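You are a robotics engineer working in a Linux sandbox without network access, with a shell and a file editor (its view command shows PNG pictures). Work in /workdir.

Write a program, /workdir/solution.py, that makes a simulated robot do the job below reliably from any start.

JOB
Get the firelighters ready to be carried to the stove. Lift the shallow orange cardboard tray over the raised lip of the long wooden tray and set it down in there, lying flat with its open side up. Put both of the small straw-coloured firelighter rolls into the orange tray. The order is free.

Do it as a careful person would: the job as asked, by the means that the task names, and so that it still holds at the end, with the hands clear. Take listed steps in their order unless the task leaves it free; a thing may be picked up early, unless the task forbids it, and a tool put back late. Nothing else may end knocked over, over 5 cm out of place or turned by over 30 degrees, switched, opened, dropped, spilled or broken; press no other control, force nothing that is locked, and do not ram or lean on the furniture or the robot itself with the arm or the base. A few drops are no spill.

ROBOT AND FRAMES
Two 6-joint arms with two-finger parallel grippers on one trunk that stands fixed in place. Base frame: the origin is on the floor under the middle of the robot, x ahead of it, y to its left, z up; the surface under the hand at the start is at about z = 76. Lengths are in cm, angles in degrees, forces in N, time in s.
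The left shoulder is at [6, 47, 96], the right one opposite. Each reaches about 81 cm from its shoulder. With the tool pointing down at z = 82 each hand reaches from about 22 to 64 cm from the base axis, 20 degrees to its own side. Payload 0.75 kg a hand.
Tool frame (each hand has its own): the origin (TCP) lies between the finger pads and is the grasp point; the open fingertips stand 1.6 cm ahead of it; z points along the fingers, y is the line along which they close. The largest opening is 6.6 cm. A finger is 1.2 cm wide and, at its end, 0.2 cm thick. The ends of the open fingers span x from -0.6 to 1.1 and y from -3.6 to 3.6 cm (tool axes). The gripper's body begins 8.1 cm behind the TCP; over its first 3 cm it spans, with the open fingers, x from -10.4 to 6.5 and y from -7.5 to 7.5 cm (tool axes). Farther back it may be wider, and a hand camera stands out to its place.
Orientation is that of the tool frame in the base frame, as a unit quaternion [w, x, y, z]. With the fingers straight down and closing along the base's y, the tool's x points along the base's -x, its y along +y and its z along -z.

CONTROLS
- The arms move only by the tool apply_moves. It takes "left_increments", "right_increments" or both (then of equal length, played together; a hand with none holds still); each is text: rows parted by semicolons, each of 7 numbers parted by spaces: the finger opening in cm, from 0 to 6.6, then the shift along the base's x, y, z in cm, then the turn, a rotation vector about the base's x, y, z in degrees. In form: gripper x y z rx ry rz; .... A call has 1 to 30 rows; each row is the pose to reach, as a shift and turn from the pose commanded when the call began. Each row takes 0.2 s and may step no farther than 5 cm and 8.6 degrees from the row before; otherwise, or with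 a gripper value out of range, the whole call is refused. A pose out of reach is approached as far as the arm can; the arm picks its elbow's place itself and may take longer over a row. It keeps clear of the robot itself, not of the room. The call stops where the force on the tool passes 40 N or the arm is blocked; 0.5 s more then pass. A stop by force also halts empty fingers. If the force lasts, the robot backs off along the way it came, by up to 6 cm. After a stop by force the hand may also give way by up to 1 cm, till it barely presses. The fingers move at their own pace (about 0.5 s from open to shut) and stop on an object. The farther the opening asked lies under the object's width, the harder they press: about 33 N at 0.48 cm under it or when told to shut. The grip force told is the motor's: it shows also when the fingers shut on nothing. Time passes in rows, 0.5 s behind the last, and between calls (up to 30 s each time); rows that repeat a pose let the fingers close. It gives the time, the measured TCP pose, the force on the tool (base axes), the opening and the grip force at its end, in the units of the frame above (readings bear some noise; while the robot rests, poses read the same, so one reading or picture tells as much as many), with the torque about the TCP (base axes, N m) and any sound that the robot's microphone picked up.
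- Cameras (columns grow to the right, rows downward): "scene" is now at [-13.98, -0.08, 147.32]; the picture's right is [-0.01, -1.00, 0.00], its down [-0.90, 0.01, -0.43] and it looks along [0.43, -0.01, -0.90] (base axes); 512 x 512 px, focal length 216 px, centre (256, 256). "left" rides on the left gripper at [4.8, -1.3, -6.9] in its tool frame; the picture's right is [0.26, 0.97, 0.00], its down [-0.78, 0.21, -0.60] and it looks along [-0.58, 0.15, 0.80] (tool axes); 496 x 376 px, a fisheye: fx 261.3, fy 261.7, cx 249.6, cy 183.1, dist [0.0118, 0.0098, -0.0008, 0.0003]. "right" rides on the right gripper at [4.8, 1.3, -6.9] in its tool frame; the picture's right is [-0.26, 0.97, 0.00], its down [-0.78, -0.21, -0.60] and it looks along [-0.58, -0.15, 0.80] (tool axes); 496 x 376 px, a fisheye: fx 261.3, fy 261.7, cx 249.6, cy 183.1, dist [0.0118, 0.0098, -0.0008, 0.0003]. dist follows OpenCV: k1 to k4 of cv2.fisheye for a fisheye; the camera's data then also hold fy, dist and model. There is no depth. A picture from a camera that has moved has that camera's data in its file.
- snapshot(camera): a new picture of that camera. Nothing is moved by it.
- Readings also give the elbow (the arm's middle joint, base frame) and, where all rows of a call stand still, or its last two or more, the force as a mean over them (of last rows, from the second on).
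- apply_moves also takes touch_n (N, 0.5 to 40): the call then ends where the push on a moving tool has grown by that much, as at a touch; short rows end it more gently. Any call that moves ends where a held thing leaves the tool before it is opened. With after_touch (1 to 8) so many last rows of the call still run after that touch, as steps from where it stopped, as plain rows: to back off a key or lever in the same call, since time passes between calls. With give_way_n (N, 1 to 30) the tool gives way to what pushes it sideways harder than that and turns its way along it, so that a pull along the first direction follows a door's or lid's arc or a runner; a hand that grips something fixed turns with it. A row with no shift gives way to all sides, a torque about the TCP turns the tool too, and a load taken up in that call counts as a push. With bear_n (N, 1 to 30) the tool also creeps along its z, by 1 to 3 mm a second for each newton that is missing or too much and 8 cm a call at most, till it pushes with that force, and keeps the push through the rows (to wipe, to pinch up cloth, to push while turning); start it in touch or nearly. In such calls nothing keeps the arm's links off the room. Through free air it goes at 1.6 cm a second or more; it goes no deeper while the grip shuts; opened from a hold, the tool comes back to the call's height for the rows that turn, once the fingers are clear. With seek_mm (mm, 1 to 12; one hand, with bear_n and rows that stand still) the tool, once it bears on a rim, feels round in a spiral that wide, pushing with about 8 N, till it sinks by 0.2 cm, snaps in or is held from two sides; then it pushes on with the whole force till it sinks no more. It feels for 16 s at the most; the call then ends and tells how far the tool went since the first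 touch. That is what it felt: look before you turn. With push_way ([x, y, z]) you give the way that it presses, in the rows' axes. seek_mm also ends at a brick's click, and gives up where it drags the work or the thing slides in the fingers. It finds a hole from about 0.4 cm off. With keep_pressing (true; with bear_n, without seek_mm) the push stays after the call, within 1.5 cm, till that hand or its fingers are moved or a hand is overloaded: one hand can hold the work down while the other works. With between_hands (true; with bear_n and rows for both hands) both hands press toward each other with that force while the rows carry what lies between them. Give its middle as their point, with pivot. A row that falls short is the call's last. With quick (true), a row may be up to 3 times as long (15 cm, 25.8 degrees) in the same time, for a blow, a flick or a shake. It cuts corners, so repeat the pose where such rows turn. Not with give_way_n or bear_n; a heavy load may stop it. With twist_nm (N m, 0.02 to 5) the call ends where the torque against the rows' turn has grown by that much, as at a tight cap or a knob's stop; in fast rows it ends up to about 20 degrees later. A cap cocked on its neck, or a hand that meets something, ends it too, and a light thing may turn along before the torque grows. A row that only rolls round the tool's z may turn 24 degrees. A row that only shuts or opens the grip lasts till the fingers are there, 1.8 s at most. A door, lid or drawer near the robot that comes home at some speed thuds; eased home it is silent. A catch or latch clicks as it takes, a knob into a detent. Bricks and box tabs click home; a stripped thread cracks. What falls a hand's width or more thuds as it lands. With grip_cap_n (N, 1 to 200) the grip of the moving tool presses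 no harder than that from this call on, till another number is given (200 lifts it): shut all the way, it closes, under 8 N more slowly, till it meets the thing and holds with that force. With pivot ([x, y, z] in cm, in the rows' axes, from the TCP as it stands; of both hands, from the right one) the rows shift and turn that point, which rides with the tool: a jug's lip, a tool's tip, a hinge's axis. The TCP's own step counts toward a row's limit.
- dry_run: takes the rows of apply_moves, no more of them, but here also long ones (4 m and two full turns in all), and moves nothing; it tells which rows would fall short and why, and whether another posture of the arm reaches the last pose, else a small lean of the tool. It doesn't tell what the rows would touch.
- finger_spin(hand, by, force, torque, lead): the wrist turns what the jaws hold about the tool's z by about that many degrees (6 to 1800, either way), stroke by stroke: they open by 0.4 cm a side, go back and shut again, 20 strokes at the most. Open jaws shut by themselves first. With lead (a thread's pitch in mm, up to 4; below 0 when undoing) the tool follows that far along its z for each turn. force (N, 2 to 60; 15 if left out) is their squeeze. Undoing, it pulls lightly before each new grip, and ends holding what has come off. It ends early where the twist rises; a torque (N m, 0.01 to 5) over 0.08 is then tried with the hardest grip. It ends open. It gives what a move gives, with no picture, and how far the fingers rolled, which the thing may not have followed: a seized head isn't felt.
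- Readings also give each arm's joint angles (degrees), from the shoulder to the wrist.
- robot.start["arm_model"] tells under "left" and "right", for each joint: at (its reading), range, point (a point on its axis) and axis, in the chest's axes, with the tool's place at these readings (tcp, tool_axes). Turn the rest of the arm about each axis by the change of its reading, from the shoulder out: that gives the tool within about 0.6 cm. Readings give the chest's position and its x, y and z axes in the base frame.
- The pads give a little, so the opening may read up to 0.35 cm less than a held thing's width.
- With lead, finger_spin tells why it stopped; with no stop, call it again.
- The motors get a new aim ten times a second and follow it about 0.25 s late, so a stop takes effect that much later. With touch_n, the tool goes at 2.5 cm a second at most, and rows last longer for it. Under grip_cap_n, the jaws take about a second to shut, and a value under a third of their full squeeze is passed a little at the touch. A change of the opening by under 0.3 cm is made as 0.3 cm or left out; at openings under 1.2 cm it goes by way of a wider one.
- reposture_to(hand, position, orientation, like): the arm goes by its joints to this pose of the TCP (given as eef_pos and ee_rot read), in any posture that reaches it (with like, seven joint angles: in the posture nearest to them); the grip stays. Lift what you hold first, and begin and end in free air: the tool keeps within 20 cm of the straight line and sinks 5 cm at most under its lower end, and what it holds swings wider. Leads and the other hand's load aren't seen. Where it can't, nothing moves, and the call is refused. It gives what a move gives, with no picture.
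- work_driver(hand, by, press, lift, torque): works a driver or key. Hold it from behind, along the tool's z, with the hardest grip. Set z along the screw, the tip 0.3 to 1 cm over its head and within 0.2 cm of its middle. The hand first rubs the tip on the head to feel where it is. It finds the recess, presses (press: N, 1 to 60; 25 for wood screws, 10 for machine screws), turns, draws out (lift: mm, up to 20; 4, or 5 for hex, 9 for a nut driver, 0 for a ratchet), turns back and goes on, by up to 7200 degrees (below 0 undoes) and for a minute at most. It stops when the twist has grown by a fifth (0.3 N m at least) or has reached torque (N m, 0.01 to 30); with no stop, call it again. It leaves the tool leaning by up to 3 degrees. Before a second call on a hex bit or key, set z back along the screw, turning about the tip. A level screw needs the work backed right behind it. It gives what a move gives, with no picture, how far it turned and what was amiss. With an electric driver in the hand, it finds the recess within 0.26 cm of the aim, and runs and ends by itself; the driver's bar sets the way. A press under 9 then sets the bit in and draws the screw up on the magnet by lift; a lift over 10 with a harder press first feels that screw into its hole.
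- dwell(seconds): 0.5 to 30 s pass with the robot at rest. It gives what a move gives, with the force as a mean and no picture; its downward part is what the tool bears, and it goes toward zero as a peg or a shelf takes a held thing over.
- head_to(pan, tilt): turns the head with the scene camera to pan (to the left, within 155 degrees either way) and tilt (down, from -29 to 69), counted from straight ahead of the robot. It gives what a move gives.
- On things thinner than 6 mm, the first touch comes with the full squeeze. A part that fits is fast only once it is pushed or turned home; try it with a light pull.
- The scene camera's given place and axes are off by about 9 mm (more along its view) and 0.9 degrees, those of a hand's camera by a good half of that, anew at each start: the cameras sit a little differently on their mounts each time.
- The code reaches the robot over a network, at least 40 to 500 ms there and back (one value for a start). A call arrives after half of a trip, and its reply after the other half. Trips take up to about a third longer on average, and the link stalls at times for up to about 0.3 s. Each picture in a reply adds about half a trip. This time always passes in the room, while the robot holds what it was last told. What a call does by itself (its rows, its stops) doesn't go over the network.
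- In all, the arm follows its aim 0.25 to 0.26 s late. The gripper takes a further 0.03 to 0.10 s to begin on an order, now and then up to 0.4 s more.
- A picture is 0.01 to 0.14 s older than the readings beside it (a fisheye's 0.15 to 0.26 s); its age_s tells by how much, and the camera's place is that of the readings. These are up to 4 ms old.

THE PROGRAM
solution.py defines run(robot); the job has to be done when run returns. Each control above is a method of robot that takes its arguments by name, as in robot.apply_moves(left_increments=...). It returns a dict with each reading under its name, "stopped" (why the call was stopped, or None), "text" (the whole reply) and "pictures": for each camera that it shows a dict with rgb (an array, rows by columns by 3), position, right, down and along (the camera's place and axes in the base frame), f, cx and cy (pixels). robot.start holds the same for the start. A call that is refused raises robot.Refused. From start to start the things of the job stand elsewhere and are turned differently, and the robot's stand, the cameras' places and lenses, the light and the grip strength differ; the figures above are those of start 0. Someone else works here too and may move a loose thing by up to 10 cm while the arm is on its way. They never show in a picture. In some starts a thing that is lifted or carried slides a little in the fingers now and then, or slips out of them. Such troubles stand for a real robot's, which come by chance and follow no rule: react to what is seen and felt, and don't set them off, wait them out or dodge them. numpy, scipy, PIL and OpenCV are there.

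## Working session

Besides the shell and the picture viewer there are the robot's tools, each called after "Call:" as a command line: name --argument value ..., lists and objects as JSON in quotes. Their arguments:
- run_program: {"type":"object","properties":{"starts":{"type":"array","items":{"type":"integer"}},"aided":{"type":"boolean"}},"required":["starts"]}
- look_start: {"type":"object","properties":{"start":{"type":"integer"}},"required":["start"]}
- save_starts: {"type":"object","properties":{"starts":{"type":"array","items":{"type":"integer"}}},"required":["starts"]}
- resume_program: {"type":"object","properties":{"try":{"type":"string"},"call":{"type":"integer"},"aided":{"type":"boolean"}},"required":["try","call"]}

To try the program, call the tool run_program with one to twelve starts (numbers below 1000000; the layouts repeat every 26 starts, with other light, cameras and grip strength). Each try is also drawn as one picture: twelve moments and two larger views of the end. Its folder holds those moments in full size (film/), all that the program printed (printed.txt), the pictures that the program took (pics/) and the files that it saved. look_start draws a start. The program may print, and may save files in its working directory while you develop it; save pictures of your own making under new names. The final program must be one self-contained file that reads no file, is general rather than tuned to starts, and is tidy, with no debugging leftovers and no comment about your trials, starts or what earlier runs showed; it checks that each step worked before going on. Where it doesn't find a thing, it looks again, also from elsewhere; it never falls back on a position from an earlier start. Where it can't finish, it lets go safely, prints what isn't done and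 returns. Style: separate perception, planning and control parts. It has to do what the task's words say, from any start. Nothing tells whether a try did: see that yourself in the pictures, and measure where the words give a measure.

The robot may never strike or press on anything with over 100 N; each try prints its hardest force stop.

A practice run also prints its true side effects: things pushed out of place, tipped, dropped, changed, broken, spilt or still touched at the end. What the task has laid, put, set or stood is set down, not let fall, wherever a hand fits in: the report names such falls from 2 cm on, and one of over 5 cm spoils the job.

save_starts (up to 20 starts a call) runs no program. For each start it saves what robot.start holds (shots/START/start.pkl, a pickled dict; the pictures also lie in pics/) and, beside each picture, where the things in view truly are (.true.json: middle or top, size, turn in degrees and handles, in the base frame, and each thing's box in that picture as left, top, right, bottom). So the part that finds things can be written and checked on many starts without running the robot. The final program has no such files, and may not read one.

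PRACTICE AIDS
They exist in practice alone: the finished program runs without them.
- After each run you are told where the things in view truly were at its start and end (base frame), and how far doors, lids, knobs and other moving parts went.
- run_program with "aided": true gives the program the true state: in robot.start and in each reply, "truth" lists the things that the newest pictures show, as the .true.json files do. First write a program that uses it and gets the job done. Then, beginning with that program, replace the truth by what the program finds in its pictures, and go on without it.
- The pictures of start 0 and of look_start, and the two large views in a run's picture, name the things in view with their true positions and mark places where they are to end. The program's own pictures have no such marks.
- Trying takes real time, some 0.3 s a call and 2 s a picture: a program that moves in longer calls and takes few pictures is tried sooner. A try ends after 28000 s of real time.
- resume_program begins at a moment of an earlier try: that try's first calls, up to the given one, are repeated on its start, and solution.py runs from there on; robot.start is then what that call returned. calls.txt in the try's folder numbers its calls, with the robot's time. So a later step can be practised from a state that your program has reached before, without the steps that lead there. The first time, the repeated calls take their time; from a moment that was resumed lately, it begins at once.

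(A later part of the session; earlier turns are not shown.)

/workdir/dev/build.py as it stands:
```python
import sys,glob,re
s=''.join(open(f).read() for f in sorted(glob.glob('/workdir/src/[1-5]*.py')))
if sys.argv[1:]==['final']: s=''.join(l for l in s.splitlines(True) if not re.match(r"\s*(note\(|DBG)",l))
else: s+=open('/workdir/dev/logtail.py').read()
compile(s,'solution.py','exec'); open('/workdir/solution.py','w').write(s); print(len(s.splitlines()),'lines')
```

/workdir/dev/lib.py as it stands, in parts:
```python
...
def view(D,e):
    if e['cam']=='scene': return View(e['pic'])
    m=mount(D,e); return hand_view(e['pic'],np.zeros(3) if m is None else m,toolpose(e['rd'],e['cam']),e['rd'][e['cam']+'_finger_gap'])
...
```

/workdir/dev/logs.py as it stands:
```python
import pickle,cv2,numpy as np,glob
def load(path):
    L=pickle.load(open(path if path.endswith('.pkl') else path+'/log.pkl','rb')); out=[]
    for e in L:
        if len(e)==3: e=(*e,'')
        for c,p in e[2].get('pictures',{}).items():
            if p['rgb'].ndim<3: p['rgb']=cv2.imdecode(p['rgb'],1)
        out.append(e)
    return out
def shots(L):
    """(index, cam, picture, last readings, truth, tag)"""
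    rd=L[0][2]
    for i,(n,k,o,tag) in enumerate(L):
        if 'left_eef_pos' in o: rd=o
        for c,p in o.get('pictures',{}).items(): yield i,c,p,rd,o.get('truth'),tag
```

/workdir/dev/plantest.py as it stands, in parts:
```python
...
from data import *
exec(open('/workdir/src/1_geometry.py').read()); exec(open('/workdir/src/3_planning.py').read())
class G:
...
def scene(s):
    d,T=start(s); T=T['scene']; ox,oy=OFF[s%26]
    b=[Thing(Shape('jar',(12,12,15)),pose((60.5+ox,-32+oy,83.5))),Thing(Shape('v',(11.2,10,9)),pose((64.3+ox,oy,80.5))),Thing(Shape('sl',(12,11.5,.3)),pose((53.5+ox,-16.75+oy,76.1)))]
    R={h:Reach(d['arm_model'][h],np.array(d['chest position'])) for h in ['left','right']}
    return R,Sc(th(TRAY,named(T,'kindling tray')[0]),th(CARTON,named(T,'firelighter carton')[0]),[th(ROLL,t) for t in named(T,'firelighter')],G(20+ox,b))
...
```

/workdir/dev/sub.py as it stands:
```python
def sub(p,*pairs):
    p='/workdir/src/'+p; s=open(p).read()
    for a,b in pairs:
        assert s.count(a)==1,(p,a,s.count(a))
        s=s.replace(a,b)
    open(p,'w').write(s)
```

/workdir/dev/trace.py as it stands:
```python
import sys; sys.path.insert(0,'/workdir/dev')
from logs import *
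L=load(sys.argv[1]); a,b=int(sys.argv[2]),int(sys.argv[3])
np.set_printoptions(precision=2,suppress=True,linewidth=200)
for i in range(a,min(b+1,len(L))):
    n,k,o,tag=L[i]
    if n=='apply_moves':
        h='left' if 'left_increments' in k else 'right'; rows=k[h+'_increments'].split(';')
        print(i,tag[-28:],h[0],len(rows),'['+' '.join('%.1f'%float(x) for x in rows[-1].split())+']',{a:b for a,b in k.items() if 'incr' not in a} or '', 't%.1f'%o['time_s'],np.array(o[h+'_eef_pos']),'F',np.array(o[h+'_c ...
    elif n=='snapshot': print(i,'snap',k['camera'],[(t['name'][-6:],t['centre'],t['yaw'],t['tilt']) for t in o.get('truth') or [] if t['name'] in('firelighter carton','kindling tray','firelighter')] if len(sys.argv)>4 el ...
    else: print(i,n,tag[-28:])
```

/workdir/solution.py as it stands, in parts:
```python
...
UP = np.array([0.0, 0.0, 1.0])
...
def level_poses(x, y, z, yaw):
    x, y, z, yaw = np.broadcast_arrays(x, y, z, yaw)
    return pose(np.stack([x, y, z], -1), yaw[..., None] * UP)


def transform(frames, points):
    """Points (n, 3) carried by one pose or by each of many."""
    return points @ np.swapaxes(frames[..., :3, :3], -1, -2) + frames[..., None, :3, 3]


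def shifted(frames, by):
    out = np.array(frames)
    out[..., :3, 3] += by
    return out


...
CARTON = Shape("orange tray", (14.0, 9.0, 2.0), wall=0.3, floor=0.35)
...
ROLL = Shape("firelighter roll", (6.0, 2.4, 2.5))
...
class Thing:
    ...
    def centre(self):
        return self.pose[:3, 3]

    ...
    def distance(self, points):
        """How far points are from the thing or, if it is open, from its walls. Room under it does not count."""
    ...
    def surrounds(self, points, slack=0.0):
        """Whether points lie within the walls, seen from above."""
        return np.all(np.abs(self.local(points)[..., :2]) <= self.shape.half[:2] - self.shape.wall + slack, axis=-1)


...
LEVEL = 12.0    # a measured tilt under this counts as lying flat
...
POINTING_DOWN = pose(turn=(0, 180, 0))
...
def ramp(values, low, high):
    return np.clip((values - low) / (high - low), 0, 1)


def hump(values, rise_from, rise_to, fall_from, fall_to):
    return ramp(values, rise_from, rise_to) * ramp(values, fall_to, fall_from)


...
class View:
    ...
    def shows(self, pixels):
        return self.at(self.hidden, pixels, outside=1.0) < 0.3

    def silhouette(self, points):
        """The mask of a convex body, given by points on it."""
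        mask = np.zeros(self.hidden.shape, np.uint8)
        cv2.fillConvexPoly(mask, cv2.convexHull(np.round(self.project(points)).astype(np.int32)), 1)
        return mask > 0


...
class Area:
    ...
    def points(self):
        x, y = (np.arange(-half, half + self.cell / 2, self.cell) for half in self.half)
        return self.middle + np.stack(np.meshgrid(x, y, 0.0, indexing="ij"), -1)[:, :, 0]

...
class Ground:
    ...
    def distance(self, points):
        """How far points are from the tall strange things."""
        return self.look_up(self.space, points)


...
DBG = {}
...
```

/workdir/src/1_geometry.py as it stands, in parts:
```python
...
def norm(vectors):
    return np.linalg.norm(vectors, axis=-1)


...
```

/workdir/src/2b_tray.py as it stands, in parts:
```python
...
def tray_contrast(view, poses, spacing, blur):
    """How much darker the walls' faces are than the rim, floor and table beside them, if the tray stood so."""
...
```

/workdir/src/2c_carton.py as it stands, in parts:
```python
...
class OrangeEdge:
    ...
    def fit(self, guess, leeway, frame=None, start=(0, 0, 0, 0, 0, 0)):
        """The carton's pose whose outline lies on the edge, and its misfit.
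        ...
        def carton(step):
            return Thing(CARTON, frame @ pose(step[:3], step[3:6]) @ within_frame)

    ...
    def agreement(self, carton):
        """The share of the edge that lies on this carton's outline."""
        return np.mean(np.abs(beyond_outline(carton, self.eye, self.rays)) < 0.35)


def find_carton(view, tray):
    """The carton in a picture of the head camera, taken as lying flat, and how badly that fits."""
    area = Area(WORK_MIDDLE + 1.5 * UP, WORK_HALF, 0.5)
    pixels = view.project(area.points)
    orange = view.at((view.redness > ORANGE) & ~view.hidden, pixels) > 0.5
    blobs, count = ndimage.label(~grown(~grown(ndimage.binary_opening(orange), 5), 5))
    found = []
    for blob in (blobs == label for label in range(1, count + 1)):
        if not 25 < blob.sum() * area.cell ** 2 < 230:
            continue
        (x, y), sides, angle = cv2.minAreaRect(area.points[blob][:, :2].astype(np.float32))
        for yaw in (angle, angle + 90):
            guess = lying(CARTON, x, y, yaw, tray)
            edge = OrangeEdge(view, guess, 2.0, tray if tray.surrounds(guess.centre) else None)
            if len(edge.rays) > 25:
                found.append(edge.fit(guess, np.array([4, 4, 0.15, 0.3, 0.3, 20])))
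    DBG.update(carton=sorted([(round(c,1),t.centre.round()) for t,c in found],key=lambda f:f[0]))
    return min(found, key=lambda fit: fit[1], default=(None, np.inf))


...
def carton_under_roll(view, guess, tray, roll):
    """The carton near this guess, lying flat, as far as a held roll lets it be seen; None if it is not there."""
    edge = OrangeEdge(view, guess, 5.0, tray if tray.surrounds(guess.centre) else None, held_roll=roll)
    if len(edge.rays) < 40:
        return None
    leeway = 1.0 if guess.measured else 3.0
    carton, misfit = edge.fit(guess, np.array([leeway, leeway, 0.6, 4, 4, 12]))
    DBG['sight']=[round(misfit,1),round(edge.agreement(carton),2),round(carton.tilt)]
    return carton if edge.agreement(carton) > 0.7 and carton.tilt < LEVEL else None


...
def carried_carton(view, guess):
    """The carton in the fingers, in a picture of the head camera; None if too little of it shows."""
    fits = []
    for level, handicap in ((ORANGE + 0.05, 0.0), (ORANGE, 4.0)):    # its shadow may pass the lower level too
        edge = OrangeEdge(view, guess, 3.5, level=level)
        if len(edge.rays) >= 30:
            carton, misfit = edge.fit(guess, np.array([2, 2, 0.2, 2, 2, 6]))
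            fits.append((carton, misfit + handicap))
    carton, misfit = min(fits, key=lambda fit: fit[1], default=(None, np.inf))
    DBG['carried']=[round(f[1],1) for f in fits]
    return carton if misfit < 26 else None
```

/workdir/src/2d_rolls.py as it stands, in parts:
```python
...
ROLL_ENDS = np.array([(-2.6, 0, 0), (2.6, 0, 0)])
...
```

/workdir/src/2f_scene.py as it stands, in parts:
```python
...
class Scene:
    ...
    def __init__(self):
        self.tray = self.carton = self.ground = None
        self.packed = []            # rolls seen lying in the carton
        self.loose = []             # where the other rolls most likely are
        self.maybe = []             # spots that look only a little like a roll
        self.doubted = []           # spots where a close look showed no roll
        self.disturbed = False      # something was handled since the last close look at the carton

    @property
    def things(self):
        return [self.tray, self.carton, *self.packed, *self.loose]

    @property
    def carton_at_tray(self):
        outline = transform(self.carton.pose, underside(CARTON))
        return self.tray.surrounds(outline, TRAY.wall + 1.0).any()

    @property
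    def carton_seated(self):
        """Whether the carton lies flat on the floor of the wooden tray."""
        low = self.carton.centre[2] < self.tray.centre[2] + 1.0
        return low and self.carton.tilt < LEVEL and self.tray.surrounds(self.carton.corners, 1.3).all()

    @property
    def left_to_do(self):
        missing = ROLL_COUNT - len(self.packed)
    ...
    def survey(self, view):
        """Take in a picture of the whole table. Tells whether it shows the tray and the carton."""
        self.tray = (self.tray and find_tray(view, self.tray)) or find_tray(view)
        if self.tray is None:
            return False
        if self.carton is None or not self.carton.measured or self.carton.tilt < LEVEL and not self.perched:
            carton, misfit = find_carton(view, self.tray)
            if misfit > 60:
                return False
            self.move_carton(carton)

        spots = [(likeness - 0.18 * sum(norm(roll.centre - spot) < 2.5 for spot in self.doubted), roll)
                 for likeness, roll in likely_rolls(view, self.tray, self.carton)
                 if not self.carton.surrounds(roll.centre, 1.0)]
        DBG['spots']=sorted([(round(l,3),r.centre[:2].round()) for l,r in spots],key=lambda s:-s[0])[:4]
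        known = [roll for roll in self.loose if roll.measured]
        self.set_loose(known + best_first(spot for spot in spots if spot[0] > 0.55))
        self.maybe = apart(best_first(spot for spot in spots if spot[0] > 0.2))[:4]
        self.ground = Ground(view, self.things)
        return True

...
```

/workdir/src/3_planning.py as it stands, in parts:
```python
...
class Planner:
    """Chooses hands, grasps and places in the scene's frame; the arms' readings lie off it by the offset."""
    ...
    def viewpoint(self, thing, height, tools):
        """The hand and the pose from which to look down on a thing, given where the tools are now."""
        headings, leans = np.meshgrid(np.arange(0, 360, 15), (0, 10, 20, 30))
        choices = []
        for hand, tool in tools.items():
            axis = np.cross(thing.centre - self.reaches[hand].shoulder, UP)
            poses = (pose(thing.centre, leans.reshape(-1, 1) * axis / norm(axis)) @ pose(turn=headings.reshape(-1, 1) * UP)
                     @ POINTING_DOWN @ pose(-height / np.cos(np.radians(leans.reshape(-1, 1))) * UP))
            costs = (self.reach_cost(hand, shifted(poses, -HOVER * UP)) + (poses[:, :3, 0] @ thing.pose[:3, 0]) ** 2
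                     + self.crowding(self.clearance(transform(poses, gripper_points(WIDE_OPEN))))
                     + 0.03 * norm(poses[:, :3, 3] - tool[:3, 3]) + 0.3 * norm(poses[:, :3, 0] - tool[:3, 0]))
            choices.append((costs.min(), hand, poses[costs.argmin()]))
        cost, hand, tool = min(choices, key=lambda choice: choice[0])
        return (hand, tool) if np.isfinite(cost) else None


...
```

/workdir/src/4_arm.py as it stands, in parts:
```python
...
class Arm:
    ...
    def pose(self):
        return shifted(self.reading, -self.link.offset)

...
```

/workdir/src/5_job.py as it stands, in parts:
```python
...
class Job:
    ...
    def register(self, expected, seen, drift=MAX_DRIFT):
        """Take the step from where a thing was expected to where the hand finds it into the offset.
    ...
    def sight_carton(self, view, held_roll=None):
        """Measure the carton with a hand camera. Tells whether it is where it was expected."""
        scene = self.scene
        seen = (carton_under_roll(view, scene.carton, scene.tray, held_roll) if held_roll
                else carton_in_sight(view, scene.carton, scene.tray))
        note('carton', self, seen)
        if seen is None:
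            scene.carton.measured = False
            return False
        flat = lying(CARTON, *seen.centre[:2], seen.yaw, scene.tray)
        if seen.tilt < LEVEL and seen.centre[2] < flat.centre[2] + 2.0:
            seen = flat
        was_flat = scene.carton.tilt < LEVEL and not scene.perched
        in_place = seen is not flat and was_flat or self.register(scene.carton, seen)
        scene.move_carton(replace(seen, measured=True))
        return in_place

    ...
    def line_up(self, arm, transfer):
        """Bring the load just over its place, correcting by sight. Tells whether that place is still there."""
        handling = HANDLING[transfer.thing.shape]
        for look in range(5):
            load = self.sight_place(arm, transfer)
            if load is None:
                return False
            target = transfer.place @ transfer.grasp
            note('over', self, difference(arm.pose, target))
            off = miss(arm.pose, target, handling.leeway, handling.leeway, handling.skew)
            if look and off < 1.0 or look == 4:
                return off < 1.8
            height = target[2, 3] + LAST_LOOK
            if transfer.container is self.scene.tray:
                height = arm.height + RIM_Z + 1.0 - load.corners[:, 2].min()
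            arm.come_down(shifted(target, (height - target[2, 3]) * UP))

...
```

```bash
cd /workdir && python dev/trace.py runs/015_start40 49 83 t 2>&1 | cut -c1-260
```

```text
49 move/bring/line_up/come_down l 10 [0.0 1.3 1.0 -13.3 1.4 3.4 -1.7]  t108.1 [47.92  8.07 84.93] F [ 2.7 -2.6  6. ] gap 0.24 11.6 
50 snap left [('carton', [49.7, 13.9, 82.8], 86.0, 1), ('g tray', [48.0, 14.0, 78.5], 90.0, 0), ('ighter', [32.3, -10.6, 77.3], 142.0, 0), ('ighter', [29.0, 0.4, 77.3], 86.0, 0)]
51 snap scene [('carton', [49.7, 13.9, 82.8], 86.0, 1), ('g tray', [48.0, 14.0, 78.5], 90.0, 0), ('ighter', [32.3, -10.6, 77.3], 142.0, 0), ('ighter', [29.0, 0.4, 77.3], 86.0, 0)]
52 bring/lower/settle/come_down l 13 [0.0 -0.2 0.5 -6.2 0.0 -0.0 -0.7] {'touch_n': 24.0} t114.0 [48.03  8.3  79.76] F [ 3.9 -6.1 14.2] gap 0.24 11.7 
53 move/bring/carry/rise l 6 [0.0 0.0 0.0 9.3 -0.0 0.0 -0.0]  t116.2 [47.57  9.06 85.01] F [ 0.2  0.1 -9. ] gap 0.24 12.2 
54 snap left [('carton', [49.5, 14.9, 83.2], 85.0, 1), ('g tray', [48.0, 14.0, 78.5], 90.0, 0), ('ighter', [32.3, -10.6, 77.3], 142.0, 0), ('ighter', [29.0, 0.4, 77.3], 86.0, 0)]
55 move/bring/carry l 4 [0.0 -0.6 0.3 0.0 2.8 2.8 -0.3]  t118.8 [47.23  9.25 86.24] F [-4.6  5.9 -5.2] gap 0.24 11.6 
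56 snap left [('carton', [49.1, 15.2, 84.5], 86.0, 3), ('g tray', [48.0, 14.0, 78.5], 90.0, 0), ('ighter', [32.3, -10.6, 77.3], 142.0, 0), ('ighter', [29.0, 0.4, 77.3], 86.0, 0)]
57 snap scene [('carton', [49.1, 15.2, 84.5], 86.0, 3), ('g tray', [48.0, 14.0, 78.5], 90.0, 0), ('ighter', [32.3, -10.6, 77.3], 142.0, 0), ('ighter', [29.0, 0.4, 77.3], 86.0, 0)]
58 move/bring/line_up/come_down l 8 [0.0 0.9 -0.3 -5.2 1.4 1.7 1.3]  t123.5 [48.11  8.54 82.67] F [ 2.  -3.6  5.7] gap 0.24 11.9 
59 snap left [('carton', [49.8, 14.6, 80.9], 86.0, 5), ('g tray', [48.0, 14.0, 78.5], 90.0, 0), ('ighter', [32.3, -10.6, 77.3], 142.0, 0), ('ighter', [29.0, 0.4, 77.3], 86.0, 0)]
60 snap scene [('carton', [49.8, 14.6, 80.8], 86.0, 5), ('g tray', [48.0, 14.0, 78.5], 90.0, 0), ('ighter', [32.3, -10.6, 77.3], 142.0, 0), ('ighter', [29.0, 0.4, 77.3], 86.0, 0)]
61 move/bring/line_up/come_down l 8 [0.0 1.4 -0.4 1.1 -0.1 0.1 2.4]  t128.3 [49.67  8.12 84.02] F [ 2.7 -4.4  6.5] gap 0.24 11.7 
62 snap left [('carton', [51.1, 14.3, 82.3], 89.0, 3), ('g tray', [48.0, 14.0, 78.5], 90.0, 0), ('ighter', [32.3, -10.6, 77.3], 142.0, 0), ('ighter', [29.0, 0.4, 77.3], 86.0, 0)]
63 snap scene [('carton', [51.1, 14.3, 82.3], 89.0, 3), ('g tray', [48.0, 14.0, 78.5], 90.0, 0), ('ighter', [32.3, -10.6, 77.3], 142.0, 0), ('ighter', [29.0, 0.4, 77.3], 86.0, 0)]
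64 move/bring/line_up/come_down l 8 [0.0 -1.2 0.1 -0.4 0.0 -0.0 -0.4]  t133.0 [48.3   8.59 82.57] F [ 8.9 -9.4  2.3] gap 0.24 11.9 
65 snap left [('carton', [50.0, 14.7, 81.0], 88.0, 13), ('g tray', [48.0, 14.0, 78.5], 90.0, 0), ('ighter', [32.3, -10.6, 77.3], 142.0, 0), ('ighter', [29.0, 0.4, 77.3], 86.0, 0)]
66 snap scene [('carton', [49.9, 14.7, 81.0], 88.0, 13), ('g tray', [48.0, 14.0, 78.5], 90.0, 0), ('ighter', [32.3, -10.6, 77.3], 142.0, 0), ('ighter', [29.0, 0.4, 77.3], 86.0, 0)]
67 bring/lower/settle/come_down l 10 [0.0 -0.2 -0.2 -4.4 -0.1 0.1 2.4] {'touch_n': 24.0} t138.3 [48.59  8.27 79.77] F [-5.8  4.7 10.8] gap 0.24 11.8 
68 move/bring/carry/rise l 6 [0.0 0.0 0.0 8.4 0.0 0.0 0.0]  t140.5 [48.07  8.6  84.23] F [ 0.6  0.  -8.3] gap 0.24 11.6 
69 snap left [('carton', [49.2, 14.9, 83.0], 91.0, 6), ('g tray', [48.0, 14.0, 78.5], 90.0, 0), ('ighter', [32.3, -10.6, 77.3], 142.0, 0), ('ighter', [29.0, 0.4, 77.3], 86.0, 0)]
70 move/bring/carry l 4 [0.0 -0.4 0.1 0.0 2.5 2.2 -0.5]  t143.1 [48.09  8.31 87.01] F [-19.9  21.3  -2. ] gap 0.24 11.8 
71 snap left [('carton', [49.2, 14.7, 85.8], 91.0, 7), ('g tray', [48.0, 14.0, 78.5], 90.0, 0), ('ighter', [32.3, -10.6, 77.3], 142.0, 0), ('ighter', [29.0, 0.4, 77.3], 86.0, 0)]
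72 snap scene [('carton', [49.2, 14.6, 85.8], 91.0, 7), ('g tray', [48.0, 14.0, 78.5], 90.0, 0), ('ighter', [32.3, -10.6, 77.3], 142.0, 0), ('ighter', [29.0, 0.4, 77.3], 86.0, 0)]
73 move/bring/line_up/come_down l 8 [0.0 -0.5 -0.1 -4.7 0.5 0.6 -0.9]  t147.9 [47.5   8.   82.84] F [ 3.  -3.4  5.2] gap 0.24 11.8 
74 snap left [('carton', [48.8, 14.3, 81.5], 90.0, 7), ('g tray', [48.0, 14.0, 78.5], 90.0, 0), ('ighter', [32.3, -10.6, 77.3], 142.0, 0), ('ighter', [29.0, 0.4, 77.3], 86.0, 0)]
75 snap scene [('carton', [48.8, 14.3, 81.5], 90.0, 7), ('g tray', [48.0, 14.0, 78.5], 90.0, 0), ('ighter', [32.3, -10.6, 77.3], 142.0, 0), ('ighter', [29.0, 0.4, 77.3], 86.0, 0)]
76 move/bring/line_up/come_down l 8 [0.0 1.3 -0.1 0.8 0.0 -0.0 -0.6]  t152.7 [48.82  7.86 83.63] F [ 2.9 -2.9  6.2] gap 0.24 11.6 
77 snap left [('carton', [50.1, 14.2, 82.3], 89.0, 7), ('g tray', [48.0, 14.0, 78.5], 90.0, 0), ('ighter', [32.3, -10.6, 77.3], 142.0, 0), ('ighter', [29.0, 0.4, 77.3], 86.0, 0)]
78 snap scene [('carton', [50.1, 14.2, 82.3], 89.0, 7), ('g tray', [48.0, 14.0, 78.5], 90.0, 0), ('ighter', [32.3, -10.6, 77.3], 142.0, 0), ('ighter', [29.0, 0.4, 77.3], 86.0, 0)]
79 bring/lower/settle/come_down l 12 [0.0 0.2 0.6 -5.5 -0.0 0.0 1.2] {'touch_n': 24.0} t158.4 [49.    7.99 79.59] F [-4.5  1.  17.7] gap 0.26 12.6 
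80 snap left [('carton', [50.1, 14.3, 79.0], 90.0, 10), ('g tray', [48.0, 14.0, 78.5], 90.0, 0), ('ighter', [32.3, -10.6, 77.3], 142.0, 0), ('ighter', [29.0, 0.4, 77.3], 86.0, 0)]
81 move/grip l 1 [1.8 0.0 0.0 0.0 0.0 0.0 0.0]  t160.4 [48.94  8.18 78.61] F [-8.1  7.9  9.6] gap 1.84 0.2 
82 move/inspect/look_at/rise l 8 [1.8 0.0 0.0 14.3 -0.2 -0.2 -0.0]  t163.1 [48.48  8.65 89.18] F [ 3.9 -4.3 -7.1] gap 1.84 0.1 
83 move/inspect/look_at l 5 [6.6 0.5 8.8 -3.6 -15.4 1.1 12.9]  t165.1 [49.06 17.29 86.55] F [ 18.3 -14.2  -2.2] gap 6.6 0.0 
```

```bash
cd /workdir && cat dev/t_place.py; cat dev/sets.py | head -60; cat dev/pics.py
```

```text
"""believed against true place of a held roll relative to the carton"""
import sys,glob,pickle; sys.path.insert(0,'/workdir/dev')
from logs import *; from geo import tool
np.set_printoptions(precision=1,suppress=True,linewidth=200)
E=[]
for r in sorted(sum([glob.glob('/workdir/runs/'+p+'*') for p in sys.argv[1:]],[])):
    try: L=load(r); N=pickle.load(open(r+'/notes.pkl','rb'))
    except Exception: continue
    S={i:(c,rd,T) for i,c,p,rd,T,tag in shots(L)}
    for a,b in zip(N,N[1:]):
        if a[1]=='load' and b[1]=='carton' and a[0]==b[0] and b[2]['seen'] and S[a[0]][2]:
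            c,rd,T=S[a[0]]; P,R=tool(rd,c)
            ro=min([t for t in T if t['name']=='firelighter'],key=lambda t:np.linalg.norm(t['centre']-P)); ca=[t for t in T if t['name']=='firelighter carton']
            if not ca or P[2]>84.5: continue
            true=np.array(ro['centre'])-ca[0]['centre']; bel=np.array(a[2]['load'][0])-b[2]['seen'][0]
            x=R[:,0]*[1,1,0]; x/=np.linalg.norm(x); y=np.cross([0,0,1],x); e=true-bel
            E.append([e@x,e@y,e[2]]); print(r[14:],a[0],c[0],np.array(E[-1]),'rise',a[2]['rise'],'grasp',a[2]['grasp'],'toolx_z %.2f'%R[2,0],'tilt',ro['tilt'],'len' if abs(np.cos(np.radians(ro['yaw']-ca[0]['yaw'])))>.7 else '')
E=np.array(E); print(E.mean(0),E.std(0))
"""pictures with truth: lists of dict(id, cam, pic, rd, T)"""
import sys,os,pickle,glob; sys.path.insert(0,'/workdir/dev')
from logs import *; from data import start
JOB=('firelighter carton','kindling tray','firelighter')
def build(runs):
    out=[]
    for s in range(40):
        d,T=start(s)
        for c in T: out.append(dict(id=f's{s}',cam=c,pic=d['pictures'][c],rd=d,T=T[c],tag='start',run=f's{s}',i=0))
    for r in runs:
        if not os.path.exists(r+'/log.pkl'): continue
        for i,c,p,rd,T,tag in shots(load(r)):
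            if T and i>0: out.append(dict(id=f"{r.split('/')[-1].replace('_start','-')}:{i}",cam=c,pic=p,rd={k:v for k,v in rd.items() if k not in('pictures','truth','text')},T=T,tag=tag,run=r,i=i))
    return out
def get(): return pickle.load(open('/tmp/sets.pkl','rb'))
def parked(e): return e['cam']=='scene' and e['tag']!='start' and e['rd']['left_eef_pos'][1]>35 and e['rd']['right_eef_pos'][1]<-35
if __name__=='__main__':
    o=build(sys.argv[1:]); pickle.dump(o,open('/tmp/sets.pkl','wb')); print(len(o),sum(map(parked,o)))
import sys,glob; sys.path.insert(0,'/workdir/dev')
from logs import *; from show import *
ims=[]
for spec in sys.argv[1:]:
    r,ii=spec.split(':'); L=load(glob.glob(f'/workdir/runs/*{r}')[-1]); ii=[int(x) for x in ii.split(',')]
    for i,c,p,rd,T,tag in shots(L):
        if i in ii: ims.append(lab(p['rgb'] if c!='scene' else cv2.resize(p['rgb'][110:298,132:380],(496,376),interpolation=cv2.INTER_CUBIC),f'{r[-3:]}:{i}'))
sheet(ims,4,'/workdir/v/a.png',.75)
```

```bash
cd /workdir && python dev/t_place.py 015 2>&1 | cut -c1-220 | head -70
```

```text
015_start29 40 l [-0.  -0.8  0.5] rise 0.27 grasp [-0.6, -0.2, 0.9] toolx_z 0.21 tilt 16 
015_start29 60 r [ 0.4 -0.2  0. ] rise 0.24 grasp [0.4, 0.2, 0.8] toolx_z 0.12 tilt 10 
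015_start31 48 l [0.2 0.3 0.1] rise 0.21 grasp [0.7, -0.3, 0.9] toolx_z 0.01 tilt 7 
015_start31 66 l [ 0.3  0.2 -0.4] rise 0.03 grasp [1.4, 0.0, 0.7] toolx_z 0.11 tilt 4 
015_start33 49 l [-0.7 -0.4  0.3] rise 0.29 grasp [2.0, -0.2, 1.1] toolx_z 0.21 tilt 3 
015_start33 70 l [-0.4 -1.   1.2] rise 0.23 grasp [-2.8, -0.5, 1.6] toolx_z 0.21 tilt 25 
015_start34 59 l [ 0.1 -0.2 -0.1] rise 0.25 grasp [-0.7, 0.0, 0.6] toolx_z 0.00 tilt 6 
015_start34 79 l [-0.  -0.2 -0.6] rise 0.19 grasp [-0.2, 0.3, 1.1] toolx_z -0.15 tilt 6 
015_start36 42 l [ 0.  -0.2  0.1] rise 0.24 grasp [-0.2, -0.3, 0.9] toolx_z -0.02 tilt 8 
015_start36 60 l [ 0.2 -0.2  0. ] rise 0.17 grasp [0.6, 0.0, 0.6] toolx_z -0.14 tilt 2 
015_start37 64 l [-0.2  0.1  0.2] rise 0.28 grasp [-2.0, 0.2, 0.8] toolx_z 0.09 tilt 8 
015_start37 107 l [ 0.2 -0.1 -0.1] rise 0.14 grasp [0.1, 0.0, 0.4] toolx_z -0.13 tilt 2 
015_start38 42 l [-0.  -0.1 -0.1] rise 0.28 grasp [-0.5, -0.0, 0.5] toolx_z 0.00 tilt 1 
015_start38 61 l [-0.2 -0.   0.3] rise 0.25 grasp [0.9, 0.3, 0.9] toolx_z -0.27 tilt 8 
015_start39 62 l [ 0.4  0.1 -0.1] rise 0.23 grasp [-0.1, 0.0, 0.6] toolx_z -0.03 tilt 4 
015_start39 84 l [ 0.1 -0.3  0.1] rise 0.22 grasp [0.0, -0.3, 0.7] toolx_z -0.13 tilt 11 
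015_start40 99 l [ 0.6 -0.   0.1] rise 0.17 grasp [-0.6, 0.0, 0.7] toolx_z -0.14 tilt 8 
015_start40 119 l [ 0.3 -0.3 -0.2] rise 0.13 grasp [1.0, -0.2, 0.8] toolx_z -0.36 tilt 9 
015_start40 121 l [ 0.5 -0.3 -0.2] rise 0.12 grasp [1.1, -0.2, 0.8] toolx_z -0.36 tilt 9 
015_start41 47 l [-0.2  0.  -0.6] rise 0.29 grasp [-1.5, 0.3, 0.8] toolx_z -0.01 tilt 8 
015_start41 72 l [-0.1 -0.1 -0.4] rise 0.27 grasp [-0.4, -0.0, 0.6] toolx_z -0.02 tilt 3 
015_start42 61 l [0.4 0.4 0. ] rise 0.21 grasp [-1.5, 0.3, 1.0] toolx_z -0.12 tilt 5 
015_start42 104 l [-0.2  0.9  0.5] rise 0.28 grasp [-1.1, 0.3, 0.9] toolx_z -0.02 tilt 17 
015_start43 92 l [0.5 0.1 0.3] rise 0.24 grasp [-0.3, -0.3, 0.9] toolx_z -0.01 tilt 7 
015_start43 111 l [0.1 0.6 0.5] rise 0.27 grasp [-0.9, 0.3, 0.8] toolx_z -0.00 tilt 12 
[ 0.1 -0.1  0.1] [0.3 0.4 0.4]
```

```bash
cd /workdir && cat > dev/t_carried.py <<'E'
"""believed against true place of the carried carton relative to the tray"""
import sys,glob,pickle; sys.path.insert(0,'/workdir/dev')
from logs import *
np.set_printoptions(precision=1,suppress=True,linewidth=200)
for r in sorted(sum([glob.glob('/workdir/runs/'+p+'*') for p in sys.argv[1:]],[])):
    try: L=load(r); N=pickle.load(open(r+'/notes.pkl','rb'))
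    except Exception: continue
    S={i:(c,rd,T) for i,c,p,rd,T,tag in shots(L)}
    tray=None; out=[]; into=None
    for i,k,d in N:
        if k=='survey' and d['tray']: tray=np.array(d['tray'][0])
        if k=='plan': into=d['into']
        if k=='carried' and into=='wooden tray' and S[i][2]:
            T=S[i][2]; ca=[t for t in T if t['name']=='firelighter carton']; tr=[t for t in T if t['name']=='kindling tray']
            if not ca or not tr: continue
            true=np.array(ca[0]['centre'])-tr[0]['centre']
            s=f"{i} prior{(np.array(d['load'][0])-tray-true)}"
            if d['seen']: s+=f" seen{(np.array(d['seen'][0])-tray-true)[:2]}"
            out.append(s+f" {d['fit']}")
        if k=='lowered' and into=='wooden tray': out.append(f"low {d['v']}")
    print(r[14:],' | '.join(out))
E
python dev/t_carried.py 011 012 015 | cut -c1-420
```

```text
011_start13 35 prior[ 0.2 -0.1  0.2] seen[-0.3 -0. ] [3.4, 6.7] | 38 prior[-0.4  0.1  0.1] seen[-0.5  0.2] [9.6, 23.7] | low 0.3
011_start16 15 prior[0.4 0.2 0.2] seen[-0.3  0.4] [20.2, 15.0] | 18 prior[-0.3  0.3  0.3] seen[-0.4  0.3] [19.9, 16.3] | 21 prior[-0.3  0.3  0.3] seen[-0.4  0.4] [17.8, 15.5] | 24 prior[-0.4  0.4  0.2] seen[-0.4  0.4] [17.6, 14.6] | 27 prior[-0.4  0.5  0.2] seen[-0.4  0.4] [16.8, 13.8] | low 0.3
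011_start17 45 prior[-0.6 -0.2  0.1] seen[-0.4  0.1] [16.3, 5.9] | 48 prior[-0.3  0.2  0.1] seen[-0.4  0.2] [8.7, 6.3] | low 0.2
011_start18 18 prior[0.1 0.4 0.5] seen[-0.6 -0.3] [6.7, 8.7] | 21 prior[-0.5 -0.2  0.5] seen[-0.7 -0.3] [6.7, 24.2] | low 0.2
011_start2 41 prior[0.3 0.7 0.4] seen[-0.7  0.4] [5.4, 8.5] | 44 prior[-0.5  0.5  0.4] seen[-0.4  0.5] [4.9, 8.2] | low 0.2
011_start20 37 prior[ 0.1  0.3 -0.2] seen[ 0.4 -0.4] [20.2, 7.2] | 40 prior[ 0.4 -0.3 -0.1] seen[0.7 0.4] [3.8, 5.9] | low 0.4
011_start21 24 prior[0.6 0.7 0.2] seen[-0.4  0.5] [12.6, 15.2] | 27 prior[-0.4  0.5  0.3] seen[-2.4  0.2] [25.7, 25.9] | 30 prior[-2.5  0.2  0.3] seen[-0.8  0.5] [16.7, 32.8] | 33 prior[-0.7  0.6  0.2] seen[-0.9  0.2] [24.0, 28.5] | low 0.3
011_start22 16 prior[-0.1  0.1  0.4] seen[-0.5  0.1] [15.1, 13.6] | 19 prior[-0.5  0.1  0.5] seen[-0.6  0.1] [17.3, 29.6] | low 0.3
012_start16 45 prior[ 0.1  1.2 -0.7] seen[0.7 0.5] [14.2, 12.7] | 48 prior[ 0.6  0.5 -0.4] seen[0.3 0.3] [25.6, 20.9] | low 0.3
012_start23 17 prior[-0.3 -0.1 -0.2] seen[0.2 0. ] [9.1, 5.0] | 20 prior[ 0.2  0.  -0.3] seen[-0.1  0. ] [8.0, 7.7] | low -0.0
012_start24 38 prior[ 0.8 -0.   0.1] seen[0.5 0.2] [4.9, 7.0] | 41 prior[0.5 0.2 0.1] seen[0.5 0.1] [3.7, 6.9] | low 0.0
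012_start25 38 prior[-0.4 -0.1  0.3] seen[-0.1 -0.2] [8.8, 7.5] | 41 prior[-0.1 -0.1  0.2] seen[-0.1  0. ] [6.0, 22.5] | low 0.2
012_start26 40 prior[ 0.5  0.2 -0.1] seen[-0.2  0.4] [9.7, 12.5] | 43 prior[-0.3  0.4  0. ] seen[-0.4  0.6] [15.0, 32.5] | low 0.3
012_start28 37 prior[0.1 0.1 0.6] seen[-0.7  0. ] [5.1, 6.9] | 40 prior[-0.6  0.1  0.5] seen[-0.6  0. ] [5.0, 9.4] | low 0.1
012_start29 15 prior[-0.1  0.  -0.1] seen[0.6 0.3] [8.4, 9.1] | 18 prior[ 0.6  0.2 -0.1] seen[0.4 0.2] [7.2, 9.1] | low 0.3
012_start30 35 prior[-0.1  0.2  0.2] seen[-0.4  0. ] [7.9, 9.3] | 38 prior[-0.5  0.   0.2] seen[-0.5  0.2] [7.9, 9.8] | low 0.2
015_start29 15 prior[-0.1  0.   0. ] seen[0.6 0.1] [8.4, 8.9] | 18 prior[ 0.7  0.1 -0.1] seen[0.2 0.5] [8.1, 9.3] | low 0.3
015_start31 26 prior[-0.9 -0.5  0. ] seen[0.3 0.2] [8.4, 9.9] | 29 prior[0.4 0.3 0.2] seen[0.3 0.4] [9.9, 10.7] | low 0.3
015_start33 15 prior[-0.1 -0.1  0.1] seen[-0.1  0.2] [25.2, 7.5] | 18 prior[-0.2  0.2  0. ] seen[-1.5 -0.2] [25.3, 22.2] | 21 prior[-1.4 -0.3  0.1] seen[-0.6  0.1] [28.0, 10.4] | low 0.3
015_start34 36 prior[0.6 0.6 0.1] seen[0.7 0.4] [2.7, 6.0] | 39 prior[0.7 0.4 0.1] seen[0.7 0.4] [2.6, 5.1] | low 0.2
015_start36 18 prior[0.3 0.1 0.1] seen[-0.3  0.2] [11.0, 7.7] | 21 prior[-0.2  0.2  0.1] seen[-0.1  0.1] [11.6, 13.2] | low 0.3
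015_start37 40 prior[-0.6  0.3 -0.2] seen[ 0.3 -0.2] [3.8, 8.3] | 43 prior[ 0.4 -0.3 -0.1] seen[ 0.1 -0.2] [3.7, 26.7] | low 0.3
015_start38 18 prior[-0.1  0.3  0.2] seen[-0.2  0.3] [12.3, 10.7] | 21 prior[-0.2  0.3  0.2] seen[-0.6  0.3] [13.2, 13.5] | low 0.4
015_start39 38 prior[-0.5  0.1  0.1] seen[0.  0.1] [7.3, 8.9] | 41 prior[0.  0.1 0.1] seen[-0.1 -0.4] [8.5, 10.7] | low 0.2
015_start40 48 prior[-0.6  0.8  1.1] seen[-1.8 -0.4] [14.7, 19.0] | 51 prior[-1.6 -0.3  1.1] seen[-1.5 -0.4] [16.0, 33.3] | low 1.0 | 57 prior[-0.6 -0.6  1.4] seen[-1.8 -0.4] [14.7, 16.2] | 60 prior[-1.5 -0.5  1.3] seen[-3.1 -0.3] [18.3, 16.0] | 63 prior[-3.  -0.4  1.3] seen[-2.  -0.4] [9.2, 32.1] | 66 prior[-1.5 -0.4  1. ] seen[-1.5 -0.7] [18.2, 27.5] | low 1.6 | 72 prior[-1.6 -0.8  0.7] seen[-0.8 -0.4] [8.6, 16.4] 
015_start41 20 prior[0.  1.  0.3] seen[-0.5  0.2] [11.7, 9.3] | 23 prior[-0.6  0.2  0.4] seen[-0.5  0.8] [9.0, 12.0] | low 0.2
015_start42 38 prior[-0.6  0.3 -0.8] seen[0.6 0. ] [11.8, 14.2] | 41 prior[ 0.5  0.1 -0.7] seen[0.  0.1] [15.6, 15.6] | low 0.1
015_start43 70 prior[0.2 0.9 0.2] seen[-0.3  0.4] [5.3, 8.0] | 73 prior[-0.3  0.3  0.2] seen[-0.5  0.4] [5.5, 7.7] | low 0.3
```

```bash
cd /workdir && python dev/pics.py 015_start40:48,51,57,60,63,66,75,78
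```

```text
(no output)
```

View /workdir/v/a.png

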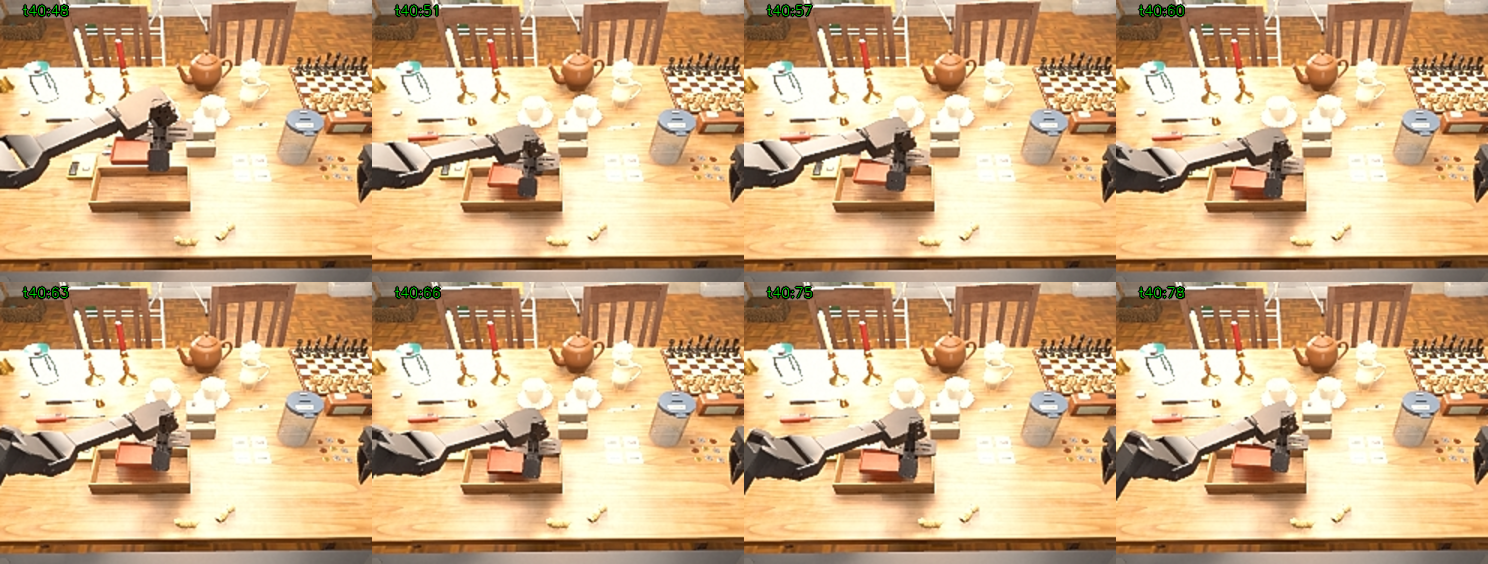

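```bash
cd /workdir && cat > dev/t_fuse.py <<'E'
import sys,glob,pickle; sys.path.insert(0,'/workdir/dev')
from logs import *
np.set_printoptions(precision=2,suppress=True,linewidth=200)
seqs=[]
for r in sorted(sum([glob.glob('/workdir/runs/'+p+'*') for p in sys.argv[1:]],[])):
    try: L=load(r); N=pickle.load(open(r+'/notes.pkl','rb'))
    except Exception: continue
    S={i:(c,rd,T) for i,c,p,rd,T,tag in shots(L)}
    tray=None; into=None; cur=None
    for i,k,d in N:
        if k=='survey' and d['tray']: tray=np.array(d['tray'][0])
        if k=='plan': into=d['into']; cur=None
        if k=='carried' and into=='wooden tray' and S[i][2] and d['seen']:
            T=S[i][2]; ca=[t for t in T if t['name']=='firelighter carton']; tr=[t for t in T if t['name']=='kindling tray']
            if not ca or not tr: continue
            true=np.array(ca[0]['centre'])-tr[0]['centre']
            if cur is None: cur=[r[14:],(np.array(d['load'][0])-tray-true)[:2],[]]; seqs.append(cur)
            cur[2].append(((np.array(d['seen'][0])-tray-true)[:2],min(d['fit'])))
print(len(seqs))
for f in (0,.03,.05,.07,.09,.12,.2,9):
    E=[]
    for name,e,looks in seqs:
        for s,m in looks[:3]:
            st=s-e; e=e+st*max(1-f*m/(np.linalg.norm(st)+1e-9),0); E.append(e)
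    E=np.array(E); print(f,np.sqrt((E**2).mean(0)),np.abs(E).max(0))
E
python dev/t_fuse.py 009 010 011 012 015
```

```text
34
0 [0.66 0.32] [2.4 0.8]
0.03 [0.53 0.3 ] [1.64 0.79]
0.05 [0.45 0.33] [1.28 0.98]
0.07 [0.39 0.37] [1.07 1.17]
0.09 [0.36 0.41] [0.86 1.2 ]
0.12 [0.37 0.45] [0.8 1.2]
0.2 [0.43 0.48] [1.07 1.2 ]
9 [0.45 0.49] [1.3 1.2]
```

```bash
cd /workdir && grep -n "0.08 \* misfit" src/*.py; PYTHONPATH=dev python - <<'E'
from sub import sub
sub('2c_carton.py',
('''    """The carton in the fingers, in a picture of the head camera; None if too little of it shows."""
''','''    """The carton in the fingers, in a picture of the head camera; None if too little of it shows.

    The worse the picture fits, the closer the result is kept to the guess.
    """
'''),
('''    return carton if misfit < 26 else None
''','''    if misfit > 26:
        return None
    step = carton.centre - guess.centre
    return Thing(CARTON, shifted(guess.pose, step * max(1 - 0.08 * misfit / (norm(step) + 1e-9), 0)))
'''))
E
python dev/build.py final && awk 'length>120{print FILENAME":"FNR": "length": "$0}' solution.py
```

```text
1742 lines
solution.py:431: 125:     scores = np.concatenate([tray_contrast(view, part, spacing, blur) for part in np.array_split(poses, 1 + len(x) // 8000)])
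solution.py:507: 124:             covered = view.silhouette(transform(held_roll.pose, np.concatenate([ring + (x, 0, 0) for x in (-3.8, 0, 3.8)])))
solution.py:616: 123:         starts = [(0, 0, 0, 0, swing, 0) for swing in (-50, -25, 25, 50)] + [(0, 0, 0, droop, 0, 0) for droop in (-25, 25)]
solution.py:661: 123:     return [(contrast[i, j], Thing(ROLL, level_poses(*top.points[i, j], yaws[turn[i, j]]))) for i, j in np.argwhere(peaks)]
solution.py:679: 127:         colour = (hump(np.percentile(top.yellowness[core], 80), 0.07, 0.12, 0.21, 0.3) * ramp(redness[core].mean(), 0.52, 0.36)
solution.py:761: 125:     return crosswise and min(b.distance(transform(a.pose, ROLL_ENDS)).min() for a, b in ((roll, other), (other, roll))) < 0.7
solution.py:1250: 123:             poses = (pose(thing.centre, leans.reshape(-1, 1) * axis / norm(axis)) @ pose(turn=headings.reshape(-1, 1) * UP)
solution.py:1314: 121:         return pose(self.link.readings[f"{self.hand}_eef_pos"], Rotation.from_quat([x, y, z, w]).as_rotvec(degrees=True))
solution.py:1435: 126:         return Planner({hand: arm.reach for hand, arm in self.arms.items()}, self.link.offset, self.scene, self.failed_grasps)
solution.py:1742: 129:     print("Not done: " + "; ".join(undone) if undone else "Done: the orange tray lies in the wooden tray with both rolls in it.")
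```

```bash
cd /workdir && PYTHONPATH=dev python - <<'E'
from sub import sub
sub('2b_tray.py',
('''    scores = np.concatenate([tray_contrast(view, part, spacing, blur) for part in np.array_split(poses, 1 + len(x) // 8000)])
    scores = scores.reshape(spots.shape[:-1])
''','''    batches = np.array_split(poses, 1 + len(poses) // 8000)
    scores = np.concatenate([tray_contrast(view, batch, spacing, blur) for batch in batches]).reshape(spots.shape[:-1])
'''))
sub('2c_carton.py',
('''            covered = view.silhouette(transform(held_roll.pose, np.concatenate([ring + (x, 0, 0) for x in (-3.8, 0, 3.8)])))
''','''            sleeve = np.concatenate([ring + (x, 0, 0) for x in (-3.8, 0, 3.8)])
            covered = view.silhouette(transform(held_roll.pose, sleeve))
'''),
('''        starts = [(0, 0, 0, 0, swing, 0) for swing in (-50, -25, 25, 50)] + [(0, 0, 0, droop, 0, 0) for droop in (-25, 25)]
''','''        starts = [(0, 0, 0, 0, swing, 0) for swing in (-50, -25, 25, 50)]
        starts += [(0, 0, 0, droop, 0, 0) for droop in (-25, 25)]
'''),
('''    carton, misfit = edge.fit(guess, np.array([leeway, leeway, 0.6, 4, 4, 12]))
    DBG['sight']=[round(misfit,1),round(edge.agreement(carton),2),round(carton.tilt)]
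''','''    carton, _ = edge.fit(guess, np.array([leeway, leeway, 0.6, 4, 4, 12]))
    DBG['sight']=[round(_,1),round(edge.agreement(carton),2),round(carton.tilt)]
'''))
sub('2d_rolls.py',
('''    return [(contrast[i, j], Thing(ROLL, level_poses(*top.points[i, j], yaws[turn[i, j]]))) for i, j in np.argwhere(peaks)]
''','''    poses = level_poses(*top.points[peaks].T, yaws[turn[peaks]])
    return [(height, Thing(ROLL, spot)) for height, spot in zip(contrast[peaks], poses)]
''') if False else
('''    return [(contrast[i, j], Thing(ROLL, level_poses(*top.points[i, j], yaws[turn[i, j]]))) for i, j in np.argwhere(peaks)]
''','''    return [(contrast[i, j], Thing(ROLL, level_poses(*top.points[i, j], yaws[turn[i, j]])))
            for i, j in np.argwhere(peaks)]
'''),
('''        colour = (hump(np.percentile(top.yellowness[core], 80), 0.07, 0.12, 0.21, 0.3) * ramp(redness[core].mean(), 0.52, 0.36)
                  * (0.5 + 0.5 * ramp(np.percentile(redness[core], 10), -0.08, 0.04)))
''','''        colour = (hump(np.percentile(top.yellowness[core], 80), 0.07, 0.12, 0.21, 0.3)
                  * ramp(redness[core].mean(), 0.52, 0.36)
                  * (0.5 + 0.5 * ramp(np.percentile(redness[core], 10), -0.08, 0.04)))
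'''),
('''    return crosswise and min(b.distance(transform(a.pose, ROLL_ENDS)).min() for a, b in ((roll, other), (other, roll))) < 0.7
''','''    gap = min(b.distance(transform(a.pose, ROLL_ENDS)).min() for a, b in ((roll, other), (other, roll)))
    return crosswise and gap < 0.7
'''))
sub('2f_scene.py',
('''    @property
    def perched(self):
        return self.carton.centre[2] > self.tray.centre[2] + 1.0

''',''),
('''    @property
    def carton_seated(self):
        """Whether the carton lies flat on the floor of the wooden tray."""
        low = self.carton.centre[2] < self.tray.centre[2] + 1.0
        return low and self.carton.tilt < LEVEL and self.tray.surrounds(self.carton.corners, 1.3).all()
''','''    @property
    def carton_flat(self):
        """Whether the carton lies flat, rather than leaning or perched on the wooden tray's rim."""
        return self.carton.tilt < LEVEL and self.carton.centre[2] < self.tray.centre[2] + 1.0

    @property
    def carton_seated(self):
        """Whether the carton lies flat on the floor of the wooden tray."""
        return self.carton_flat and self.tray.surrounds(self.carton.corners, 1.3).all()
'''),
('''not self.carton.measured or self.carton.tilt < LEVEL and not self.perched:''','''not self.carton.measured or self.carton_flat:'''))
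sub('3_planning.py',
('''        headings, leans = np.meshgrid(np.arange(0, 360, 15), (0, 10, 20, 30))
''','''        headings, leans = (grid.reshape(-1, 1) for grid in np.meshgrid(np.arange(0, 360, 15), (0, 10, 20, 30)))
'''),
('''            poses = (pose(thing.centre, leans.reshape(-1, 1) * axis / norm(axis)) @ pose(turn=headings.reshape(-1, 1) * UP)
                     @ POINTING_DOWN @ pose(-height / np.cos(np.radians(leans.reshape(-1, 1))) * UP))
''','''            poses = (pose(thing.centre, leans * axis / norm(axis)) @ pose(turn=headings * UP)
                     @ POINTING_DOWN @ pose(-height / np.cos(np.radians(leans)) * UP))
'''))
sub('4_arm.py',
('''        return pose(self.link.readings[f"{self.hand}_eef_pos"], Rotation.from_quat([x, y, z, w]).as_rotvec(degrees=True))
''','''        turn = Rotation.from_quat([x, y, z, w]).as_rotvec(degrees=True)
        return pose(self.link.readings[f"{self.hand}_eef_pos"], turn)
'''))
sub('5_job.py',
('''        return Planner({hand: arm.reach for hand, arm in self.arms.items()}, self.link.offset, self.scene, self.failed_grasps)
''','''        reaches = {hand: arm.reach for hand, arm in self.arms.items()}
        return Planner(reaches, self.link.offset, self.scene, self.failed_grasps)
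'''),
('''        was_flat = scene.carton.tilt < LEVEL and not scene.perched
        in_place = seen is not flat and was_flat or self.register(scene.carton, seen)
''','''        in_place = (seen is not flat and scene.carton_flat) or self.register(scene.carton, seen)
'''),
('''            if look and off < 1.0 or look == 4:''','''            if (look > 0 and off < 1.0) or look == 4:'''),
('''    print("Not done: " + "; ".join(undone) if undone else "Done: the orange tray lies in the wooden tray with both rolls in it.")
''','''    if undone:
        print("Not done: " + "; ".join(undone))
    else:
        print("Done: the orange tray lies in the wooden tray with both rolls in it.")
'''))
E
cat > dev/lint.py <<'E'
import ast,re,builtins,symtable
src=open('/workdir/solution.py').read(); tree=ast.parse(src)
words=re.findall(r'\w+',src)
from collections import Counter
C=Counter(n.id for n in ast.walk(tree) if isinstance(n,ast.Name) and isinstance(n.ctx,ast.Load))
A=Counter(n.attr for n in ast.walk(tree) if isinstance(n,ast.Attribute) and isinstance(n.ctx,ast.Load))
top=set()
for n in tree.body:
    names=[]
    if isinstance(n,(ast.FunctionDef,ast.ClassDef)): names=[n.name]
    elif isinstance(n,ast.Assign): names=[x.id for t in n.targets for x in ast.walk(t) if isinstance(x,ast.Name)]
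    elif isinstance(n,(ast.Import,ast.ImportFrom)): names=[a.asname or a.name for a in n.names]
    top|=set(names)
    for x in names:
        if not C[x]: print('unused global',x)
    if isinstance(n,ast.ClassDef):
        for m in n.body:
            if isinstance(m,ast.FunctionDef) and not A[m.name] and not m.name.startswith('__'): print('unused method',n.name,m.name)
for n in ast.walk(tree):
    if isinstance(n,ast.Attribute) and isinstance(n.ctx,ast.Store) and not A[n.attr]: print('unused attr',n.attr,n.lineno)
    if isinstance(n,ast.FunctionDef):
        st={x.id for x in ast.walk(n) if isinstance(x,ast.Name) and isinstance(x.ctx,ast.Store)}|{a.arg for a in n.args.args}
        ld={x.id for x in ast.walk(n) if isinstance(x,ast.Name) and isinstance(x.ctx,ast.Load)}
        for x in st-ld-{'_','self'}: print('unused local',n.name,x)
def walk(t):
    for s in t.get_symbols():
        if s.is_global() and s.is_referenced() and s.get_name() not in top and not hasattr(builtins,s.get_name()): print('undefined',s.get_name())
    for c in t.get_children(): walk(c)
walk(symtable.symtable(src,'s','exec'))
for i,l in enumerate(src.splitlines(),1):
    if len(l)>120 or l!=l.rstrip(): print('style',i,l)
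E
python dev/build.py final && python dev/lint.py; grep -n "DBG\|note(\|open(\|truth\|perched" solution.py
```

```text
1751 lines
unused global run
unused local find_carton sides
undefined corner
undefined bit
859:        """Whether the carton lies flat, rather than leaning or perched on the wooden tray's rim."""
```

```bash
cd /workdir && PYTHONPATH=dev python - <<'E'
from sub import sub
sub('2c_carton.py',('(x, y), sides, angle = cv2.minAreaRect','(x, y), _, angle = cv2.minAreaRect'))
E
python dev/build.py final && python dev/lint.py; cp solution.py dev/final_016.py
```

```text
1751 lines
unused global run
undefined corner
undefined bit
```

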